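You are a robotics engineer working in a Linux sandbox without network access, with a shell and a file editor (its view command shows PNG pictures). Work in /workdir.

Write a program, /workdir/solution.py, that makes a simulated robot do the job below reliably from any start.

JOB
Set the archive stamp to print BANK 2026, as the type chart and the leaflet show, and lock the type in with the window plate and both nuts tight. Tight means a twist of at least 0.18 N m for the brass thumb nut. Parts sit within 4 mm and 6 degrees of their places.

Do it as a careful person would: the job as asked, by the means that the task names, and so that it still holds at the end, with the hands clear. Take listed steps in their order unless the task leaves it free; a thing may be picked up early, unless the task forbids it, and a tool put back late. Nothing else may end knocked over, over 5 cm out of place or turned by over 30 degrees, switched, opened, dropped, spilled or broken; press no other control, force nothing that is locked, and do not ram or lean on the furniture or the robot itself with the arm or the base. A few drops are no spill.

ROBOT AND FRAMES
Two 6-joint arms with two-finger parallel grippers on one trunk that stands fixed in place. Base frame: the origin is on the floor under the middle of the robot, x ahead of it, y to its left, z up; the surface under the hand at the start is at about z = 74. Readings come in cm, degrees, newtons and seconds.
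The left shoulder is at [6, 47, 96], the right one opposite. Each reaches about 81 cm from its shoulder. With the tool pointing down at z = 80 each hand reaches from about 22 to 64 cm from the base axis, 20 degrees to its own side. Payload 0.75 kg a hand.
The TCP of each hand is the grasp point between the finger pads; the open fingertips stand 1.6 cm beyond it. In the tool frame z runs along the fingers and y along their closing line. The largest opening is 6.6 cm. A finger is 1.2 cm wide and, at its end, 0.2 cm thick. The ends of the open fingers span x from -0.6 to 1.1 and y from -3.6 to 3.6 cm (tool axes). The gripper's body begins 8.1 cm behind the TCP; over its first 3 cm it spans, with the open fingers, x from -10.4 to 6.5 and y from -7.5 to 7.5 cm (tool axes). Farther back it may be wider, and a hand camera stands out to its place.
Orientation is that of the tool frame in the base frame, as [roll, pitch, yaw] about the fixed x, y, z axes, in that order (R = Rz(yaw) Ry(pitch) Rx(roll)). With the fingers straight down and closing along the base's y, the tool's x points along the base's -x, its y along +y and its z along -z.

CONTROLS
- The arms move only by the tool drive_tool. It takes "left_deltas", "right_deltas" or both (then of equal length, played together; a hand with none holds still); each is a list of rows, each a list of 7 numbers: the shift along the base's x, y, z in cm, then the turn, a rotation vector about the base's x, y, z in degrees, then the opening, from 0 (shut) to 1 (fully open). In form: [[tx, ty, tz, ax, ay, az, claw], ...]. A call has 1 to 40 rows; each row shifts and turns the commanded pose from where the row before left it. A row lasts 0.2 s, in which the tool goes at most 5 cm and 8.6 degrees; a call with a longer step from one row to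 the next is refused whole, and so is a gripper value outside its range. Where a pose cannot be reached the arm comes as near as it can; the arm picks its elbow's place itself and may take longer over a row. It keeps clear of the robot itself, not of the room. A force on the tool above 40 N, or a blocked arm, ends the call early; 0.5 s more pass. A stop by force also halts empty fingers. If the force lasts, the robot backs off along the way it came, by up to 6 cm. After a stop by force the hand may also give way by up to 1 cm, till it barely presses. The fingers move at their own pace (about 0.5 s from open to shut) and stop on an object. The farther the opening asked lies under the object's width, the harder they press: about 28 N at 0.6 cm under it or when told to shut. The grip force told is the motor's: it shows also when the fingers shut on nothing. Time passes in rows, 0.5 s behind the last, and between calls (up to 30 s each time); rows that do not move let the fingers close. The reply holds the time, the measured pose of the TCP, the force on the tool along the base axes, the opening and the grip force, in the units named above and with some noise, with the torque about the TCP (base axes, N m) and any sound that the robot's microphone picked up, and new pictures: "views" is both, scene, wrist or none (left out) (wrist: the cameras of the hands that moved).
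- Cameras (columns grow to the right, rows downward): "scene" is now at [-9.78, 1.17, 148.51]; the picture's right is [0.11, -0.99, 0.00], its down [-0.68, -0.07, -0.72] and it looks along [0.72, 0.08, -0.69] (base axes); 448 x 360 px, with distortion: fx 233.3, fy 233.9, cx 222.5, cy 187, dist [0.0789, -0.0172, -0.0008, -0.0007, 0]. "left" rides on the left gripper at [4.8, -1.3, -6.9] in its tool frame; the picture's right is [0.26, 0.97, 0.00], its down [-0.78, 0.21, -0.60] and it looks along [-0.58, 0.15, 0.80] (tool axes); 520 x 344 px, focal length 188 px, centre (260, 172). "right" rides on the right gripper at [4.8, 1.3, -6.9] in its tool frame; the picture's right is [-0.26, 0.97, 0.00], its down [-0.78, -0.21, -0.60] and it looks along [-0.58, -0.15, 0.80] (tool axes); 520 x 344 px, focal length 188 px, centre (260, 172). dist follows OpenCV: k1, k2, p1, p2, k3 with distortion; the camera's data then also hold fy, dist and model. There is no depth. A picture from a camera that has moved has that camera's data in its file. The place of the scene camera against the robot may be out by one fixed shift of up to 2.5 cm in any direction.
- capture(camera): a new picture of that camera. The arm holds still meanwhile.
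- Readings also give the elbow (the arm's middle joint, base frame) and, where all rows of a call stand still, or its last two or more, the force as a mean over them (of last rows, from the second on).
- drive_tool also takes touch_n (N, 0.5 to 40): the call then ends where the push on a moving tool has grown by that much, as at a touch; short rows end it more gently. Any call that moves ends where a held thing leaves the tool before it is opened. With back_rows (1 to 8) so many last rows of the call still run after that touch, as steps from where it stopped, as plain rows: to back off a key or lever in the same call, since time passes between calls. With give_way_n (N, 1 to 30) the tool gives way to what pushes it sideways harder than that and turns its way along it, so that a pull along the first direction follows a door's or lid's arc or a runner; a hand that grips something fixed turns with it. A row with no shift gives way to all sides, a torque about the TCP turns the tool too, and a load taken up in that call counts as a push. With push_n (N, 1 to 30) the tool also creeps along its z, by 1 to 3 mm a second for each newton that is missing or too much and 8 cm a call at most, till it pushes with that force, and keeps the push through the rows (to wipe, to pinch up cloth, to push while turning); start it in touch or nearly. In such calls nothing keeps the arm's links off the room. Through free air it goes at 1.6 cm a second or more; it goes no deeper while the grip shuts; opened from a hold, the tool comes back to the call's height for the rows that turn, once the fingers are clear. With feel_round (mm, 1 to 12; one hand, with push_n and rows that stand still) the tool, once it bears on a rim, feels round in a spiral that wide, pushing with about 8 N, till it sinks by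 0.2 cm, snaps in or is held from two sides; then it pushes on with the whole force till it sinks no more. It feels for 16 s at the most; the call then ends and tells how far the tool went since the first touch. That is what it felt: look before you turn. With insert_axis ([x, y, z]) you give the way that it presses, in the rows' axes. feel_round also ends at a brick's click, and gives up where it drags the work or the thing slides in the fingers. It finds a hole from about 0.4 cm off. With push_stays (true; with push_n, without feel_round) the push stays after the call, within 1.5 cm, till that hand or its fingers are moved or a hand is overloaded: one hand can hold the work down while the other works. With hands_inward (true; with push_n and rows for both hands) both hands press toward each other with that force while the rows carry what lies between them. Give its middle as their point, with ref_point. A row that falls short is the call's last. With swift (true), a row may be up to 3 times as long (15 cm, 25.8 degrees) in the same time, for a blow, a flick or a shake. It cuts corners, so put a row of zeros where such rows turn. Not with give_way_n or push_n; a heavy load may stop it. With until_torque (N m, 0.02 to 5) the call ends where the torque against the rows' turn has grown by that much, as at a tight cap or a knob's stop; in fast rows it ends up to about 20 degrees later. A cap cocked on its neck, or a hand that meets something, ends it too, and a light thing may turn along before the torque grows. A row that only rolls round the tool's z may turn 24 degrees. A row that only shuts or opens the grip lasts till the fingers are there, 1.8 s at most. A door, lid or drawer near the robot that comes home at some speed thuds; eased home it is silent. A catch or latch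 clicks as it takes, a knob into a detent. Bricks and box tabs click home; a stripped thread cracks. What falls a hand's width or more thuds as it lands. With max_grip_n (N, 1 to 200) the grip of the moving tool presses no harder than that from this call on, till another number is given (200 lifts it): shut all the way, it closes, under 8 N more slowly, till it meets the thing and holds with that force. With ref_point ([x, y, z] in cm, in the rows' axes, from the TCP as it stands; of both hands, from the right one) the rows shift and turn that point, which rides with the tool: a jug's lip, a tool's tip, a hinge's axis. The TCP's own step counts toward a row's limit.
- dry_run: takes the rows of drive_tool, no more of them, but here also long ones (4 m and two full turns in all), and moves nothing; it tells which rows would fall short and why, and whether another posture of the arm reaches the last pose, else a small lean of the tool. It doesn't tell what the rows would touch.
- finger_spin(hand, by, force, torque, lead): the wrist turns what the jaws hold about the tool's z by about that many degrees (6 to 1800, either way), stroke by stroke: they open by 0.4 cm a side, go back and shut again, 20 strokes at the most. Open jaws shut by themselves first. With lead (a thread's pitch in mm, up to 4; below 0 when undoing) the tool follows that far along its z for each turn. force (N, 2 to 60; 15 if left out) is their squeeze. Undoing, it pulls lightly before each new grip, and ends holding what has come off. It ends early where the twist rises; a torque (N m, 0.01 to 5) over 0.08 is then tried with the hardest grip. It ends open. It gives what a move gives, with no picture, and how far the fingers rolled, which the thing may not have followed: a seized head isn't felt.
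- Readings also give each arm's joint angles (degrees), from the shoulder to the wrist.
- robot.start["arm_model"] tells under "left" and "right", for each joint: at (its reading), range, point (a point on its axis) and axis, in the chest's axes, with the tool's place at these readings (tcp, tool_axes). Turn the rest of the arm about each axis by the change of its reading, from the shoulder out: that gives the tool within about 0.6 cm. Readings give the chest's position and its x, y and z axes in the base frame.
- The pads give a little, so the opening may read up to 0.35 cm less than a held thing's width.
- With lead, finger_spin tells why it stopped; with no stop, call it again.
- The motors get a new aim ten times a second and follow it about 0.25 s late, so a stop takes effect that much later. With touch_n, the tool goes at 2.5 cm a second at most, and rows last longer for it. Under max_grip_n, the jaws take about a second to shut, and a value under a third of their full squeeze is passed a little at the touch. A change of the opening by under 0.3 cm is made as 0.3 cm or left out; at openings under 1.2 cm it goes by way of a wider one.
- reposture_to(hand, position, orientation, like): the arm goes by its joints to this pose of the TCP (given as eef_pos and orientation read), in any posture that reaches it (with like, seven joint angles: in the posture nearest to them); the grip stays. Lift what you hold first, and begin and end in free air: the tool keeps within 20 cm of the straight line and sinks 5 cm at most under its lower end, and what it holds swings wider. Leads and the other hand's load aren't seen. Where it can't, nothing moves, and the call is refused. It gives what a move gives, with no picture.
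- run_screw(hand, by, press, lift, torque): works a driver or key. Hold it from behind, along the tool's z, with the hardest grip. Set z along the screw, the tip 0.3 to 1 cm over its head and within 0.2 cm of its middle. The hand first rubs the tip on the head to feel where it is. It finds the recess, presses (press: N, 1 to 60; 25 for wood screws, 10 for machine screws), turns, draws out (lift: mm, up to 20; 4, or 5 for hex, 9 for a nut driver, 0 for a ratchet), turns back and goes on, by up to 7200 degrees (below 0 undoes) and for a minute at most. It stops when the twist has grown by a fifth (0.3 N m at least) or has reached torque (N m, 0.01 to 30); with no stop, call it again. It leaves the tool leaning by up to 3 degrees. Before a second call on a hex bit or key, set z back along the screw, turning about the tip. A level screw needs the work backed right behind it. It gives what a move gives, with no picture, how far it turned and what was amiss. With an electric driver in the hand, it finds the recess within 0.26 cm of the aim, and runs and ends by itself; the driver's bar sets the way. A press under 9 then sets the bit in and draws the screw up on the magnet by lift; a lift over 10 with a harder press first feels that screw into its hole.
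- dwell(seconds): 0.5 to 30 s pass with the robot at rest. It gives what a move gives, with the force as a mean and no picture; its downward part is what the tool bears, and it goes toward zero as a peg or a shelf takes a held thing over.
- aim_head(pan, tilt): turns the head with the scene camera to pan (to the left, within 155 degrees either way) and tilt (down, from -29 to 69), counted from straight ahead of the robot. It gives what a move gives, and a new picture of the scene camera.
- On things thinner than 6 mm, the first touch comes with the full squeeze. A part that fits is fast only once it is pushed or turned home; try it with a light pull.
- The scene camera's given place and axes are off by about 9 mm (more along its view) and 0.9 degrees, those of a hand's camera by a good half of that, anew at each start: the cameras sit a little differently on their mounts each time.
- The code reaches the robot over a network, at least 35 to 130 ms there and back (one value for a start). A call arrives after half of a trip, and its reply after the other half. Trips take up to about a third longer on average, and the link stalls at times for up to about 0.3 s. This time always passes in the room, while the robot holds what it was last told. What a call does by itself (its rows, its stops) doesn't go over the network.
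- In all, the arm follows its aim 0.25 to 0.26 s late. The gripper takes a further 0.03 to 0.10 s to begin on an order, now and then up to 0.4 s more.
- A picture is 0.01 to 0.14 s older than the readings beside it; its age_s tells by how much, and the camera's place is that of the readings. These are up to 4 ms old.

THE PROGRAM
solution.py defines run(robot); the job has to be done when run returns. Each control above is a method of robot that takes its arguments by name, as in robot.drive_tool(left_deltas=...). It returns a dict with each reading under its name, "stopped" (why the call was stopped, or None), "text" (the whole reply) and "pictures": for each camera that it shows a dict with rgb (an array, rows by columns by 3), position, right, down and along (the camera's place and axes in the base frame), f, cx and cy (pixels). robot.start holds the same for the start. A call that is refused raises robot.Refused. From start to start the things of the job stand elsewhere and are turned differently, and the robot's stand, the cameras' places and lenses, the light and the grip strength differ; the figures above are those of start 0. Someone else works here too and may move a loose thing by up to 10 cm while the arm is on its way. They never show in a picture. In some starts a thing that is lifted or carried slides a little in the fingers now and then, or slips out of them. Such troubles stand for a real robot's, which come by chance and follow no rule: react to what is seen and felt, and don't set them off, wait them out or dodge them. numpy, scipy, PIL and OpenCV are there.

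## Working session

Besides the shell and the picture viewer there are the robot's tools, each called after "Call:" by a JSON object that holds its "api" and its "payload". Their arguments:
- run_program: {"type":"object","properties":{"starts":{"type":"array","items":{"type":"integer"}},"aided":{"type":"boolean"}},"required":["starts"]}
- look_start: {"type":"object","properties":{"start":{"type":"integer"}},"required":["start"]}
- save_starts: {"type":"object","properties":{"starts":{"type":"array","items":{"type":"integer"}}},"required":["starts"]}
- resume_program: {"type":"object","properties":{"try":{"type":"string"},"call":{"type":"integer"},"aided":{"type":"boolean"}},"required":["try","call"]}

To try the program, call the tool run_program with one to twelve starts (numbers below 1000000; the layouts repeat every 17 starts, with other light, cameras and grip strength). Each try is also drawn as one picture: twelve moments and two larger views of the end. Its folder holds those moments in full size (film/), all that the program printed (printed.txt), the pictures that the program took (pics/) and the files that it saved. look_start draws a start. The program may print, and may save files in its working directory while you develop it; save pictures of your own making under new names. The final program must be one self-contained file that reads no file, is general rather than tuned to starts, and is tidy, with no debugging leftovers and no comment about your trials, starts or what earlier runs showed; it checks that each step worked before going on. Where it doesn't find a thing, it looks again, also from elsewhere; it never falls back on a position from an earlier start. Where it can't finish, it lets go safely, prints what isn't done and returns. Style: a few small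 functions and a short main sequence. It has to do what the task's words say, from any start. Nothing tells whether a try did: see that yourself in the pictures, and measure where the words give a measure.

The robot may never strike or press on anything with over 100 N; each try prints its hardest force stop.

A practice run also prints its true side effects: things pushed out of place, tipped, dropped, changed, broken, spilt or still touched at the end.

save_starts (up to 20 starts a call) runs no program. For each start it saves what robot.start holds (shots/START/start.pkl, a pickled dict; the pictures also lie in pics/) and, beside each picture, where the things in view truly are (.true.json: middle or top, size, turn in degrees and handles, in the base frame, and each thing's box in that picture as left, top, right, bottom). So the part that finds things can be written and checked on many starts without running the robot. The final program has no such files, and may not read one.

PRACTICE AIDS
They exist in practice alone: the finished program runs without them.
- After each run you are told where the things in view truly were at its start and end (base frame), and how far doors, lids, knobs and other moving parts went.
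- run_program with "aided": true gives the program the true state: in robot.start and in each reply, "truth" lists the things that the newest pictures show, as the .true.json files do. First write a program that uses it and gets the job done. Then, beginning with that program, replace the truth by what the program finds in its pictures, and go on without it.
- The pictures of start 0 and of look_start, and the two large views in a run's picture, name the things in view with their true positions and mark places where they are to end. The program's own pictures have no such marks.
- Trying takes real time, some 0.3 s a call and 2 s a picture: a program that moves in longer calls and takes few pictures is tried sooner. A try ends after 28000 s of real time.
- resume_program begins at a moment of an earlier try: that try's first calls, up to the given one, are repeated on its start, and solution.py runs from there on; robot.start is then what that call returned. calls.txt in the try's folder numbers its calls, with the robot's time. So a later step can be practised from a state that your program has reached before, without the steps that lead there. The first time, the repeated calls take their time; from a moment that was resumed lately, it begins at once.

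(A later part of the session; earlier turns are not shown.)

```bash
cd /workdir && ls -la . src dev tmp runs && cat src/a_geo.py src/d_arm.py dev/e3.py
```

```text
.:
total 44
drwxr-xr-x  9 agent agent 4096 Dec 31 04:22 .
drwxr-xr-x 22 root  root  4096 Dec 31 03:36 ..
drwxr-xr-x  2 agent agent 4096 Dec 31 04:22 dev
drwxr-xr-x  2 agent agent 4096 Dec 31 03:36 pics
drwxr-xr-x  8 agent agent 4096 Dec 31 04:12 runs
drwxr-xr-x 19 agent agent 4096 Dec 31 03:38 shots
-rw-r--r--  1 agent agent 7445 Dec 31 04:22 solution.py
drwxr-xr-x  2 agent agent 4096 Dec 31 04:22 src
drwxr-xr-x  3 agent agent 4096 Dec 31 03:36 start0
drwxr-xr-x  3 agent agent 4096 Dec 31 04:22 tmp

dev:
total 48
drwxr-xr-x 2 agent agent 4096 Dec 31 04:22 .
drwxr-xr-x 9 agent agent 4096 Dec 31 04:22 ..
-rw-r--r-- 1 agent agent 2551 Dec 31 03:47 arm0.py
-rw-r--r-- 1 agent agent 2205 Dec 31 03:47 e1.py
-rw-r--r-- 1 agent agent 1454 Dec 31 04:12 e2.py
-rw-r--r-- 1 agent agent 1657 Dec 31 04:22 e3.py
-rw-r--r-- 1 agent agent 1551 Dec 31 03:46 kin.py
-rw-r--r-- 1 agent agent 2056 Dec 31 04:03 mod0.py
-rw-r--r-- 1 agent agent 3441 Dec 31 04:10 mod1.py
-rw-r--r-- 1 agent agent 1582 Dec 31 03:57 shape.py
-rw-r--r-- 1 agent agent 7733 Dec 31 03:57 vis0.py

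runs:
total 32
drwxr-xr-x 8 agent agent 4096 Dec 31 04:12 .
drwxr-xr-x 9 agent agent 4096 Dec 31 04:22 ..
drwxr-xr-x 3 agent agent 4096 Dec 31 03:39 002_start1
drwxr-xr-x 4 agent agent 4096 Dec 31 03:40 003_start0
drwxr-xr-x 4 agent agent 4096 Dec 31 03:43 004_start0
drwxr-xr-x 4 agent agent 4096 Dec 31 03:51 005_start13
drwxr-xr-x 4 agent agent 4096 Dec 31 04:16 006_start13
drwxr-xr-x 4 agent agent 4096 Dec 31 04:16 006_start2

src:
total 20
drwxr-xr-x 2 agent agent 4096 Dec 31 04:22 .
drwxr-xr-x 9 agent agent 4096 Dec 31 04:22 ..
-rw-r--r-- 1 agent agent 1302 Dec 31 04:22 a_geo.py
-rw-r--r-- 1 agent agent 4486 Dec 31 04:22 d_arm.py

tmp:
total 9056
drwxr-xr-x 3 agent agent    4096 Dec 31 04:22 .
drwxr-xr-x 9 agent agent    4096 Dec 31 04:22 ..
-rw-r--r-- 1 agent agent   65782 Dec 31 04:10 a.png
-rw-r--r-- 1 agent agent 2057507 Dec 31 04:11 b.png
-rw-r--r-- 1 agent agent    3194 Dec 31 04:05 blk.pkl
-rw-r--r-- 1 agent agent    3194 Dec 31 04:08 blk2.pkl
-rw-r--r-- 1 agent agent 2770391 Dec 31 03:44 c.png
-rw-r--r-- 1 agent agent     315 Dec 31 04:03 common.py
-rw-r--r-- 1 agent agent    1003 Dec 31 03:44 crop.py
-rw-r--r-- 1 agent agent     442 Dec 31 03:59 eye13.pkl
-rw-r--r-- 1 agent agent    1363 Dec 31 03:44 fk.py
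drwxr-xr-x 2 agent agent    4096 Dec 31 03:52 g
-rw-r--r-- 1 agent agent    4063 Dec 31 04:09 gly.pkl
-rw-r--r-- 1 agent agent 1503416 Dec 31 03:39 s0_left.png
-rw-r--r-- 1 agent agent 1435130 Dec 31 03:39 s0_right.png
-rw-r--r-- 1 agent agent 1312284 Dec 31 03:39 s0_scene.png
-rw-r--r-- 1 agent agent    1586 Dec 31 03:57 t.py
-rw-r--r-- 1 agent agent     608 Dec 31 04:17 t10.py
-rw-r--r-- 1 agent agent    1408 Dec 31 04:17 t11.py
-rw-r--r-- 1 agent agent     835 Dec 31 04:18 t12.py
-rw-r--r-- 1 agent agent     722 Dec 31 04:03 t2.py
-rw-r--r-- 1 agent agent     660 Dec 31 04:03 t3.py
-rw-r--r-- 1 agent agent     930 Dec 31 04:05 t4.py
-rw-r--r-- 1 agent agent    1488 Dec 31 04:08 t5.py
-rw-r--r-- 1 agent agent    1601 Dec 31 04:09 t6.py
-rw-r--r-- 1 agent agent    1610 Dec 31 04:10 t7.py
-rw-r--r-- 1 agent agent    1281 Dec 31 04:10 t8.py
-rw-r--r-- 1 agent agent     280 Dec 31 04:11 t9.py
-rw-r--r-- 1 agent agent    4187 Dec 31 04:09 typ.pkl
-rw-r--r-- 1 agent agent     620 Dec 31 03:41 up.py
-rw-r--r-- 1 agent agent    5988 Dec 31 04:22 x.py
import cv2
import numpy as np
from numpy.linalg import inv, norm
from scipy.spatial.transform import Rotation

TABLE_Z = 74.


class Trouble(Exception):
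    """A step did not work out; the message says why."""


# ---------------------------------------------------------------- poses (4 x 4, cm and degrees)

def turn(vector):
    return Rotation.from_rotvec(vector, degrees=True).as_matrix()


def frame(place=(0, 0, 0), axes=np.eye(3)):
    pose = np.eye(4)
    pose[:3, :3], pose[:3, 3] = axes, place
    return pose


def at(x=0., y=0., z=0., yaw=0., pitch=0., roll=0.):
    return frame((x, y, z), turn((0, 0, yaw)) @ turn((0, pitch, 0)) @ turn((roll, 0, 0)))


def apply(pose, points):
    return np.asarray(points) @ pose[:3, :3].T + pose[:3, 3]


def gap(a, b):
    """Shift and turn, along the outer axes, that lead from pose a to pose b."""
    return np.r_[b[:3, 3] - a[:3, 3], Rotation.from_matrix(b[:3, :3] @ a[:3, :3].T).as_rotvec(degrees=True)]


def moved(pose, step):
    return frame(pose[:3, 3] + step[:3], turn(step[3:]) @ pose[:3, :3])


def raised(pose, height):
    return at(z=height) @ pose


def heading(pose):
    return np.degrees(np.arctan2(pose[1, 0], pose[0, 0]))


def lean(pose):
    return np.degrees(np.arccos(np.clip(abs(pose[2, 2]), 0, 1)))


DOWN = at(pitch=180)


# ---------------------------------------------------------------- the arms

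class Arm:
    """One arm. Its joints are soft and stick, so each is led by its sag and by its friction."""

    def __init__(self, robot, side):
        self.robot, self.side = robot, side
        model = robot.start['arm_model'][side]
        shoulder, elbow, wrist = np.array(model['point'])[[1, 3, 5]]
        self.shoulder = shoulder + robot.start['chest position']
        self.links = norm([elbow - shoulder, wrist - elbow, model['tcp'] - wrist], axis=1)
        self.sag, self.friction = np.array([0, -.8, -.3, 0, 0, 0]), np.array([.1, 1., .45, .15, .15, .2])
        self.error = np.zeros(6)  # from the pose that is read to the pose that the camera shows
        self.opening = 6.6
        self.note(robot.start)
        self.command = self.reading

    def note(self, reply):
        self.reply, self.width = reply, reply[self.side + '_width']
        self.reading = at(*reply[self.side + '_eef_pos'], *reply[self.side + '_orientation'][::-1])

    @property
    def pose(self):
        return moved(self.reading, self.error)

    def stretch(self, pose):
        return norm(apply(pose, (0, 0, -self.links[2])) - self.shoulder)

    def joints(self, pose):
        upper, fore, hand = self.links
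        x, y, z = apply(pose, (0, 0, -hand)) - self.shoulder
        span = min(self.stretch(pose), upper + fore - .1)
        yaw, slope = np.degrees([np.arctan2(y, x), np.arctan2(-z, np.hypot(x, y))])
        rise, fall = (np.degrees(np.arccos((a * a + span * span - b * b) / (2 * a * span)))
                      for a, b in ((upper, fore), (fore, upper)))
        wrist = inv(at(yaw=yaw, pitch=slope + fall)) @ pose @ at(pitch=-90)
        return np.r_[yaw, slope - rise, rise + fall, Rotation.from_matrix(wrist[:3, :3]).as_euler('XYX', degrees=True)]

    def tool(self, q):
        upper, fore, hand = self.links
        return (at(*self.shoulder, q[0], q[1]) @ at(upper, pitch=q[2]) @ at(fore, roll=q[3])
                @ at(pitch=q[4], roll=q[5]) @ at(hand, pitch=90))

    def send(self, commands):
        rows = []
        for command in commands:
            step = gap(self.command, command)
            count = int(max(norm(step[:3]) / 4.8, norm(step[3:]) / 8.4)) + 1
            rows += [[*step / count, self.opening / 6.6]] * count
            self.command = command
        for first in range(0, len(rows), 40):
            self.note(self.robot.drive_tool(**{self.side + '_deltas': rows[first:first + 40]}))
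            if self.reply['stopped']:
                self.command = self.reading
                raise Trouble(self.reply['stopped'])

    def glide(self, *goals, pace=3.):
        """Go through the goals on straight lines. Returns the last joint angles and the side each was led from."""
        q = self.joints(self.reading)
        side = np.clip((self.joints(self.command) - q - self.sag) / self.friction, -1, 1)
        commands = []
        for goal in goals:
            first, goal = q, moved(goal, -self.error)
            start, last = self.tool(first), self.joints(goal)
            count = 3 + int(max(norm(goal[:3, 3] - start[:3, 3]) / pace, abs(last - first)[3:].max() / 7) * 1.3)
            for share in (1 - np.cos(np.linspace(0, np.pi, count + 1)[1:])) / 2:
                way = self.tool(first + share * (last - first))
                way[:3, 3] = start[:3, 3] + share * (goal[:3, 3] - start[:3, 3])
                before, q = q, self.joints(way)
                side = np.clip(side + (q - before) / .08, -1, 1)
                commands.append(self.tool(q + self.sag + side * self.friction))
        self.send(commands)
        return q, side

    def move(self, *goals, within=.3, tries=4, pace=3.):
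        """Go through free air, and correct till the hand is that near to the last goal."""
        for attempt in range(tries):
            before = self.joints(self.reading)
            q, side = self.glide(*goals, pace=pace)
            short = np.clip(q - self.joints(self.reading), -1, 1)
            far = abs(q - before).max() > 8
            self.sag = np.clip(self.sag + short * (.8 if far else .45), -4, 4)
            self.friction = np.clip(self.friction + short * side * (.05 if far else .2), .08, 2)
            goals = goals[-1:]
            if norm(gap(self.pose, goals[0]) * (1, 1, .5, .1, .1, .1)) < within:
                return

    def grip(self, opening):
        self.opening = opening
        self.send([self.command] * 2)
import pickle
np.set_printoptions(precision=2,suppress=True,linewidth=220,formatter={'float':'{:5.2f}'.format})
SHOTS=[]
_glide=Arm.glide
def glide(self,*g,**k):
    r=_glide(self,*g,**k); print(self.side[0],g[-1][:3,3],'err',gap(self.pose,g[-1]),'sag',self.sag,'fr',self.friction,'F',self.reply[self.side+'_ft_force']); return r
Arm.glide=glide
def shot(a,tag):
    r=a.robot.capture(camera=a.side); SHOTS.append(dict(tag=tag,h=a.side,pic=r['pictures'][a.side],T=a.reading,width=a.width,truth=r.get('truth')))
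def station(a,x,y,h,yaw=0):
    for t in range(0,45,3):
        az=np.degrees(np.arctan2(y-a.shoulder[1],x-a.shoulder[0]))
        P=at(x,y,74,az,-t)@at(yaw=yaw-az)@at(2,0,h)@DOWN
        if a.stretch(P)<58.5: return P
def run(robot):
    L,R=Arm(robot,'left'),Arm(robot,'right')
    try:
        for x in (32,41,50,59,67):
            R.move(station(R,x,-13,14),within=.6); shot(R,'survey')
        R.move(station(R,45,3,14),within=.6); shot(R,'block')
        print('stud')
        for z,t in ((86,8),(83,4),(82,2),(81,1),(82,2)):
            R.move(at(45,-1.3,z,49.5,-t)@DOWN,within=.12,tries=5); print(R.joints(R.reading),R.stretch(R.reading))
        R.move(at(32,-30,92)@DOWN,within=1)
        for x in (32,41,50,59):
            L.move(station(L,x,33,14),within=.6); shot(L,'survey')
        L.move(station(L,45,10,14),within=.6); shot(L,'block')
        print('fine')
        for y in (4,8,12,16):
            L.move(at(45,y+4,86,-90)@DOWN,at(45,y,82,-90)@DOWN,within=.1,tries=6)
            print('down');L.glide(at(45,y,81,-90)@DOWN)
    except Trouble as e: print('TROUBLE',e)
    pickle.dump((robot.start,SHOTS),open('log.pkl','wb'))
```

```bash
cd /workdir && cat dev/vis0.py dev/mod0.py dev/mod1.py tmp/common.py tmp/t11.py
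```

```text
import numpy as np, cv2
from kin import *
inv=np.linalg.inv
def apply(T,p): return np.asarray(p)@T[:3,:3].T+T[:3,3]
def nudge(T,d): return T@frame(d[:3],turn(d[3:]))
TABLE=np.array([98.,116,128]); STEEL=(120,118,112); WOOD=(160,112,60); GREEN=(36,54,38); RED=(125,42,34); WHITE=(195,192,185)
DARK=(62,40,38); INK=(215,170,140); BRASS=(140,105,35); BLACK=(35,35,35)
def rect(x0,x1,y0,y1,z): return np.array([[x0,y0,z],[x1,y0,z],[x1,y1,z],[x0,y1,z]],float)
def ring(r,z,y=0,n=20):
    a=np.arange(n)*2*np.pi/n; return np.c_[r*np.cos(a),y+r*np.sin(a),np.full(n,z)]
def prism(low,high,colour,shade=.7):
    side=tuple(np.multiply(colour,shade))
    return [(high,colour),(low[::-1],side)]+[(np.array([low[i-1],low[i],high[i],high[i-1]]),side) for i in range(len(low))]
def box(x0,x1,y0,y1,z0,z1,colour): return prism(rect(x0,x1,y0,y1,z0),rect(x0,x1,y0,y1,z1),colour)
def normal(p):
    n=np.cross(p[:-1]-p[-1],p[1:]-p[-1]).sum(0); return n/np.linalg.norm(n)
class Model:
    def __init__(s,faces):
        s.polys=[np.asarray(p,float) for p,c in faces]; s.colours=np.array([c for p,c in faces],float)
        s.normals=np.array([normal(p) for p in s.polys]); s.points=np.concatenate(s.polys)
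        s.first=np.array([p[0] for p in s.polys]); s.cuts=np.cumsum([0]+[len(p) for p in s.polys])
def clip(p,near=1.5):
    out=[]
    for a,b in zip(np.roll(p,1,0),p):
        if (a[2]<near)!=(b[2]<near): out.append(a+(b-a)*(near-a[2])/(b[2]-a[2]))
        if b[2]>=near: out.append(b)
    return np.array(out)
def inside(a,w,h):
    b=np.roll(a,1,0); y=np.arange(h)[:,None]
    row,e=np.nonzero((a[:,1]<=y)!=(b[:,1]<=y)); a,b=a[e],b[e]
    x=a[:,0]+(row-a[:,1])*(b[:,0]-a[:,0])/(b[:,1]-a[:,1])
    cuts=np.sort(row*w+np.clip(np.ceil(x),0,w).astype(int))
    return np.repeat(np.arange(len(cuts)+1)%2==1,np.diff(np.r_[0,cuts,w*h])).reshape(h,w)
def render(bodies,K,size):
    """bodies: (model, pose in camera). K: f,cx,cy. returns face index (0: none) and inverse depth"""
    f,cx,cy=K; ids=np.zeros(size[::-1],np.int32); near=np.zeros(size[::-1],np.float32); k=1
    U=((np.arange(size[0])-cx)/f).astype(np.float32); V=((np.arange(size[1])-cy)/f).astype(np.float32)
    for m,T in bodies:
        P=apply(T,m.points); N=m.normals@T[:3,:3].T; D=(N*P[m.cuts[:-1]]).sum(1)
        for i in np.flatnonzero(D<-.02):
            p=P[m.cuts[i]:m.cuts[i+1]]
            if p[:,2].min()<1.5:
                p=clip(p)
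                if len(p)<3: continue
            uv=p[:,:2]/p[:,2:]*f+(cx,cy)
            x0,y0=np.clip(np.floor(uv.min(0)).astype(int),0,size); x1,y1=np.clip(uv.max(0).astype(int)+2,0,size)
            if x1<=x0 or y1<=y0: continue
            mask=inside(uv-(x0,y0),x1-x0,y1-y0)
            a,b,c=(N[i]/D[i]).astype(np.float32); z=np.minimum(a*U[x0:x1]+(b*V[y0:y1,None]+c),np.float32(1/p[:,2].min()))
            hit=mask&(z>near[y0:y1,x0:x1])
            np.copyto(near[y0:y1,x0:x1],z,where=hit); ids[y0:y1,x0:x1][hit]=k+i
        k+=len(m.polys)
    return ids,near
def blur(a,s): return cv2.GaussianBlur(a,(0,0),s)
class Pic:
    def __init__(s,p,valid=None):
        rgb=p['rgb'].astype(np.float32); s.K=np.array([p['f'],p['cx']-.5,p['cy']-.5])
        blue=(rgb[...,2]>1.1*rgb[...,0])&(rgb[...,2]>50)
        s.rgb=rgb*(TABLE/np.median(rgb[blue],0)).astype(np.float32)
        s.valid=np.ones(rgb.shape[:2],bool) if valid is None else valid
        s.soft=.8
    def pixel(s,p): return p[...,:2]/np.maximum(p[...,2:],.5)*s.K[0]+s.K[1:]
class Patch:
    def __init__(s,pic,bodies,step,zoom=3):
        m,T=bodies[0]; uv=pic.pixel(apply(T,m.points)); h,w=pic.valid.shape; pad=7*step
        lo=np.clip(uv.min(0)-pad,0,(w,h)).astype(int); hi=np.clip(uv.max(0)+pad,0,(w,h)).astype(int)
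        s.size=tuple(int(v) for v in (hi-lo)//step); hi=lo+np.array(s.size)*step; s.lo=lo
        s.rgb=cv2.resize(pic.rgb[lo[1]:hi[1],lo[0]:hi[0]],s.size,interpolation=cv2.INTER_AREA)
        s.valid=cv2.resize(pic.valid[lo[1]:hi[1],lo[0]:hi[0]].astype(np.float32),s.size,interpolation=cv2.INTER_AREA)>.99
        s.K=np.r_[pic.K[0],pic.K[1:]-lo+.5]/step-(0,.5,.5); s.zoom=zoom; s.soft=max(pic.soft/step,.6)
        s.colours=np.concatenate([[TABLE]]+[m.colours for m,T in bodies]).astype(np.float32); s.nominal=s.colours.copy()
    def draw(s,bodies):
        z=s.zoom; s.ids,near=render(bodies,(s.K+(0,.5,.5))*z-(0,.5,.5),(s.size[0]*z,s.size[1]*z))
        s.mid=s.ids[z//2::z,z//2::z]; s.near=near[z//2::z,z//2::z]
        return s.paint()
    def paint(s): return blur(cv2.resize(s.colours[s.ids],s.size,interpolation=cv2.INTER_AREA),s.soft)
    def recolour(s,drawn):
        i=s.mid[s.valid]; n=len(s.colours); r=(s.rgb-drawn)[s.valid]
        s.colours+=((np.stack([np.bincount(i,r[:,c],n) for c in range(3)],1)+3*(s.nominal-s.colours))/(np.bincount(i,minlength=n)+3)[:,None]).astype(np.float32)
        return s.paint()
    def detail(s,a):
        v=s.valid.astype(np.float32)[...,None]
        return (blur(a*v,.7)/(blur(v,.7)[...,None]+1e-3)-blur(a*v,2.5)/(blur(v,2.5)[...,None]+1e-3))@MIX
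MIX=np.array([[.33,.33,.33],[1.,0,-1],[.5,-1,.5]],np.float32).T*np.float32([.6,1,1])
def linearise(pt,bodies,adapt):
    drawn=pt.draw(bodies)
    if adapt: drawn=pt.recolour(drawn)
    m,T=bodies[0]; own=(pt.mid>0)&(pt.mid<=len(m.polys)); k=np.ones((5,5),np.uint8)
    near=cv2.dilate(np.where(own,pt.near,0),k); front=cv2.dilate(np.where(own,0,pt.near),np.ones((7,7),np.uint8))
    want=pt.detail(drawn); seen=pt.detail(pt.rgb)
    gx,gy=[cv2.Sobel(want,-1,*d,scale=1/8) for d in ((1,0),(0,1))]
    use=(near>0)&(front<near*1.02)&(cv2.erode(pt.valid.astype(np.uint8),np.ones((3,3)))>0)&((gx**2+gy**2).sum(2)+(want**2).sum(2)>1)
    v,u=np.nonzero(use); ray=np.c_[(u-pt.K[1])/pt.K[0],(v-pt.K[2])/pt.K[0],np.ones(len(u))]; iz=near[use]
    g=np.stack([gx[use],gy[use],-gx[use]*ray[:,:1]-gy[use]*ray[:,1:2]],2)*(-pt.K[0]*iz)[:,None,None]@T[:3,:3]
    p=apply(inv(T),ray/iz[:,None])
    J=np.concatenate([g,np.radians(np.cross(p[:,None],g))],2)
    r=(seen-want)[use]
    e=blur(((seen-want)**2).sum(2),1.)[use]; w=1/(1+e/(20+(.5 if adapt else 3)*blur((want**2).sum(2),1.5)[use]))
    a,b=seen[use],want[use]; score=(a*b).sum()/np.sqrt((a*a).sum()*(b*b).sum()+1e-6)
    pt.use=use; pt.drawn=drawn
    return J,r,w,score
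def fit(pic,model,T,others=(),sigma=(1,1,1,4,4,4),steps=(4,2,1),iters=6,adapt=None,verbose=False):
    T0=T; P=np.diag(1/np.array(sigma,float)**2)
    for step in steps:
        pt=Patch(pic,[(model,T),*others],step)
        for it in range(iters):
            J,r,w,score=linearise(pt,[(model,T),*others],step<=2 if adapt is None else adapt)
            Jw=(J*w[:,None,None]).reshape(-1,6)/400; H=Jw.T@J.reshape(-1,6)
            E=inv(T)@T0
            d=np.linalg.solve(H+P,Jw.T@r.ravel()+P@np.r_[E[:3,3],rotvec(E[:3,:3])])
            T=nudge(T,d)
            if verbose: print(step,it,d,score)
            if it and d@H@d<.3: break
    return T,score,H,pt
def overlay(pic,bodies,s=2):
    h,w=pic.valid.shape
    ids,_=render(bodies,(pic.K+(0,.5,.5))*s-(0,.5,.5),(w*s,h*s))
    im=cv2.resize(np.clip(pic.rgb*1.2,0,255).astype(np.uint8)[...,::-1],None,fx=s,fy=s,interpolation=cv2.INTER_CUBIC)
    e=(ids!=np.roll(ids,1,0))|(ids!=np.roll(ids,1,1)); im[e]=im[e]*.4+np.array([0,150,0])
    bad=cv2.resize((~pic.valid).astype(np.uint8),None,fx=s,fy=s,interpolation=0)>0; im[bad]=im[bad]*.7+(40,0,40)
    return im
def sheet(ims,out,W=1600):
    h=max(i.shape[0] for i in ims); w=max(i.shape[1] for i in ims)
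    nc=max(1,min(len(ims),W//w)); nr=-(-len(ims)//nc); M=np.zeros((nr*h,nc*w,3),np.uint8)
    for k,i in enumerate(ims): M[k//nc*h:k//nc*h+i.shape[0],k%nc*w:k%nc*w+i.shape[1]]=i
    cv2.imwrite(out,M)
def campose(p): return frame(p['position'],Rot.from_matrix(np.c_[p['right'],p['down'],p['along']]).as_matrix())
from vis0 import *
BL=dict(wx=2.5,wy=13.1,wz=2.5,sx=2.3,sy=12.8,sz=3.3,cx=1.55,cy=7.5,stud=11.,sr=.3,sh=4.6,tr=.22,th=5.1,gx=3.7,gy0=10.,gy1=14.3,gz=1.2,ly=3.4,lz0=1.,lz1=2.3,wl=7.4,wl0=2.5,wl1=2.9)
def block(d=BL):
    globals().update(d)
    F=box(-wx,wx,-wy,wy,0,wz,WOOD)
    F+=[(rect(-cx,cx,-cy,cy,wz+.01),WOOD)]
    for s in (-1,1):
        F+=box(*sorted((s*cx,s*sx)),-cy,cy,wz,sz,STEEL)+box(-sx,sx,*sorted((s*cy,s*sy)),wz,sz,STEEL)
        F+=prism(ring(sr,sz,s*stud,10),ring(sr,sh,s*stud,10),STEEL,1)+prism(ring(tr,sh,s*stud,10),ring(tr,th,s*stud,10),STEEL,1)
        F+=box(-gx,gx,*sorted((s*wy,s*gy1)),0,gz,GREEN)
        for t in (-1,1): F+=box(*sorted((t*wx,t*gx)),*sorted((s*gy0,s*wy)),0,gz,GREEN)
    F+=[(np.array([[-wx-.01,ly,lz0],[-wx-.01,-ly,lz0],[-wx-.01,-ly,lz1],[-wx-.01,ly,lz1]]),(140,135,130))]
    F+=box(-wx,-sx,-wl,wl,wz,wl1,(170,170,165))
    return Model(F)
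FI=dict(tx=.514,ty=.2,tz=1.6,bx=1.581,by=1.71,bx2=1.367,tx2=.484,y0=.096,t0=.123,b0=.311)
def fingers(width,d=FI):
    F=[]
    for s in (-1,1):
        def quad(x,x2,y,z,x0):
            q=np.array([[-x,0,z],[x,0,z],[x2,y,z],[-x2,y,z]])+(x0,width/2+d['y0'],0)
            return q if s>0 else (q*(1,-1,1))[::-1]
        F+=prism(quad(d['bx'],d['bx2'],d['by'],-3,d['b0']),quad(d['tx'],d['tx2'],d['ty'],d['tz'],d['t0']),BLACK,1)
    return Model(F)
def mount(h):
    s=1 if h=='left' else -1
    return frame([4.8,-1.27*s,-6.9],Rot.from_matrix(np.c_[[.256*s,.967,0],[-.776,.206*s,-.596],[-.577,.153*s,.802]]).as_matrix())

HULL=[[(.64,1.6,.22),(-.39,1.6,.22),(-2.3,-7.5,3.1),(1.9,-3,1.7),(1.9,-7.5,3.1)],[(1.6,-2.2,1.5),(0,-3,1.7),(-1,-7.5,3.4),(2.5,-7.5,3.4),(2.5,-4.2,2.3),(2.25,-3.2,1.9)]]
def finger_mask(pic,T,width,grow=3):
    m=np.zeros(pic.valid.shape,np.uint8)
    for s in (-1,1):
        for part in HULL:
            p=np.array([(x,s*(width/2+.09+y*k),z) for x,z,y in part for k in (0,1)])
            uv=pic.pixel(apply(T,p))
            cv2.fillConvexPoly(m,cv2.convexHull(np.round(uv).astype(np.int32)),1)
    return cv2.dilate(m,np.ones((grow,grow)))>0
from mod0 import *
BL=dict(wx=2.5,wy=13.1,wz=2.8,wr=.2,sx=2.3,sy=12.8,sz=3.6,cx=1.55,cy=7.5,stud=11.,sr=.3,s1=4.0,sh=4.95,tr=.2,th=5.1,gx=3.8,gi=2.6,gy0=10.,gyi=13.2,gy1=14.4,gz=1.2,ly=3.4,lz0=1.,lz1=2.3,wl=7.4,wl1=2.95,bx=1.2,by=16.6,bz=.3,boy=15.5,bor=.55,boz=.5,bev=.05)
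def block(d=BL):
    globals().update(d)
    F=box(-wx,wx,-wy,wy,0,wz-wr,WOOD)[2:]+prism(rect(-wx,wx,-wy,wy,wz-wr),rect(-wx+wr,wx-wr,-wy+wr,wy-wr,wz),WOOD,1)
    for s in (-1,1):
        F+=box(*sorted((s*cx,s*sx)),-cy,cy,wz,sz,STEEL)+box(-sx,sx,*sorted((s*cy,s*sy)),wz,sz,STEEL)
        F+=[(rect(*sorted((s*cx,s*(cx+bev))),-cy,cy,sz+.002),STEEL),(rect(*sorted((s*sx,s*(sx-bev))),-sy,sy,sz+.002),STEEL)]
        F+=prism(ring(sr,sz,s*stud,10),ring(sr,s1,s*stud,10),STEEL,.7)+prism(ring(sr,s1,s*stud,10),ring(sr,sh,s*stud,10),STEEL,1.2)+prism(ring(sr,sh,s*stud,10),ring(tr,th,s*stud,10),STEEL,1.1)
        F+=box(-gx,gx,*sorted((s*gyi,s*gy1)),0,gz,GREEN)+box(-bx,bx,*sorted((s*gy1,s*by)),0,bz,GREEN)+[(ring(bor,boz,s*boy,12),STEEL)]
        for t in (-1,1): F+=box(*sorted((t*gi,t*gx)),*sorted((s*gy0,s*gyi)),0,gz,GREEN)
    F+=[(np.array([[-wx-.01,ly,lz0],[-wx-.01,-ly,lz0],[-wx-.01,-ly,lz1],[-wx-.01,ly,lz1]]),(140,135,130))]
    F+=box(-wx-.01,-sx,-wl,wl,wz-wr,wl1,(170,170,165))
    return Model(F)
TY=dict(fx=1.5,fz=.7,bx=1.1,dy=.0,top=2.6,rim=.1,b0=2.1,b1=2.45,wy=.05,w0=.0,w1=.02,fdy=0.)
WIDTH={'B':1.8,'A':1.9,'N':1.9,'K':1.8,'X':1.9,'2':1.6,'0':1.6,'6':1.6,'5':1.6,'S':1.0}
GLY={}
def piece(name,d=TY):
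    w=WIDTH[name]/2; g=type('G',(),d); c=STEEL if name=='S' else RED; top=g.top-(.6 if name=='S' else 0)
    F=box(-g.fx,g.fx,-w+g.fdy,w-g.fdy,0,g.fz,c)+box(-g.bx,g.bx,-w+g.dy,w-g.dy,g.fz,top,c)
    if name!='S':
        y=w-g.wy
        F+=[(rect(-g.fx+g.w1,-g.bx-g.w0,-y,y,g.fz+.005),WHITE),(np.array([[-g.bx-.005,y,g.b0],[-g.bx-.005,-y,g.b0],[-g.bx-.005,-y,g.b1],[-g.bx-.005,y,g.b1]]),WHITE)]
        F+=[(rect(-g.bx+g.rim,g.bx-g.rim,-w+g.dy+g.rim,w-g.dy-g.rim,top+.002),DARK)]
        for k,p in enumerate(GLY.get(name,[])):
            p=np.c_[p,np.full(len(p),top+.004+.002*(k>0))]
            F+=[(p if normal(p)[2]>0 else p[::-1],DARK if k else INK)]
    return Model(F)
def slide(pic,model,T,r=25):
    pt=Patch(pic,[(model,T)],1); d=pt.draw([(model,T)]); h,w=d.shape[:2]
    big=cv2.copyMakeBorder(pic.rgb,r,r,r,r,cv2.BORDER_REPLICATE)[pt.lo[1]:pt.lo[1]+h+2*r,pt.lo[0]:pt.lo[0]+w+2*r]
    _,s,_,(u,v)=cv2.minMaxLoc(cv2.matchTemplate(big,d,cv2.TM_CCOEFF_NORMED))
    T=T.copy(); T[:2,3]+=np.array([u-r,v-r])*T[2,3]/pic.K[0]; return T,s
PL=dict(px=2.3,py=12.8,pz=.4,wx=1.15,wy=7.5,hy=11.3,hr=.37,rx=3.,ry=11.,rz=.5,by=9.5,bw=.3,bx=3.,bev=.04)
def plate(d=PL,rest=True):
    g=type('G',(),d); F=[]
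    for s in (-1,1):
        F+=box(*sorted((s*g.wx,s*g.px)),-g.wy,g.wy,0,g.pz,STEEL)+box(-g.px,g.px,*sorted((s*g.wy,s*g.py)),0,g.pz,STEEL)
        F+=[(ring(g.hr,g.pz+.002,s*g.hy,12),(50,55,60))]
        F+=[(rect(*sorted((s*g.wx,s*(g.wx+g.bev))),-g.wy,g.wy,g.pz+.002),STEEL),(rect(*sorted((s*g.px,s*(g.px-g.bev))),-g.py,g.py,g.pz+.002),STEEL)]
        if rest: F+=box(-g.bx,g.bx,s*g.by-g.bw,s*g.by+g.bw,g.rz-1.3,-.001,WOOD)
    if rest: F+=box(-g.rx,g.rx,-g.ry,g.ry,-1.3,g.rz-1.3,WOOD)
    return Model(F)
NU=dict(r=1.3,h=1.,br=.75,top=1.1,hr=.33)
def nut(d=NU):
    g=type('G',(),d)
    return Model(prism(ring(g.r,0),ring(g.r,g.h),BRASS,.65)+prism(ring(g.br,g.h,0,12),ring(g.br-.03,g.top,0,12),BRASS,1)+[(ring(g.hr,g.top+.002,0,12),(35,30,15))])
import sys,time; sys.path.insert(0,'dev')
from shape import *
from mod1 import *
LOG,SH=pickle.load(open('runs/005_start13/log.pkl','rb')); EYE=dict(zip(('left','right'),pickle.load(open('tmp/eye13.pkl','rb'))))
def getpic(s):
    pic=Pic(s['pic']); pic.valid=~finger_mask(pic,EYE[s['h']],s['width'],5); return pic
from common import *
import mod1
BL.update(wz=2.92,sx=2.22,sz=3.65,cx=1.55,cy=7.51,stud=11.3,s1=4.1,gx=3.83,gy0=9.98,gy1=14.5,gz=1.14,bx=1.25,by=16.66,boy=15.66,bor=.5,boz=.52,bz=.2,wl1=2.93,bev=.04,gyi=13.15,gi=2.55)
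B=frame([45,10,74]); m=block(BL)
def calibrate(p,h,w=6.59):
    pic=Pic(p); v=pic.rgb.max(2); lo=np.percentile(v,25); k=np.clip((v-lo-8)/(100-lo),0,1)[...,None]
    pic.rgb=(k*TABLE+(1-k)*np.array(BLACK)).astype(np.float32); T=inv(mount(h))@frame([.17,.07,.21])
    for steps,r in (((8,4),90),((4,2),65),((2,1),55)):
        mk=np.zeros(pic.valid.shape,np.uint8)
        for s in (-1,1): cv2.circle(mk,tuple(int(v) for v in pic.pixel(apply(T,[0,s*w/2,1.6]))),r,1,-1)
        pic.valid=mk>0
        T,sc,H,pt=fit(pic,fingers(w),T,sigma=(.6,.6,.6,.1,.1,.1),steps=steps,iters=10,adapt=False)
    return T
if __name__=='__main__':
  for st in (13,2):
    S=pickle.load(open(f'runs/006_start{st}/log.pkl','rb'))[1]
    EYE['left']=calibrate(pickle.load(open(f'shots/{st}/start.pkl','rb'))['pictures']['left'],'left')
    prev=frame()
    for k,s in enumerate(S[:1]+S):
        pic=getpic(s); T0=EYE[s['h']]@inv(s['T'])@inv(prev)@B
        T,sc,H,pt=fit(pic,m,T0,sigma=(1,1,1,2,2,2),steps=(8,4,2,1) if k==0 else (2,1),iters=10)
        W=B@inv(T)@EYE[s['h']]
        if k==0: prev=W@inv(s['T'])
        print(s['tag'],'%.2f'%sc,W[:3,3]-s['T'][:3,3],rotvec(W[:3,:3]@s['T'][:3,:3].T),s['T'][:3,3])
```

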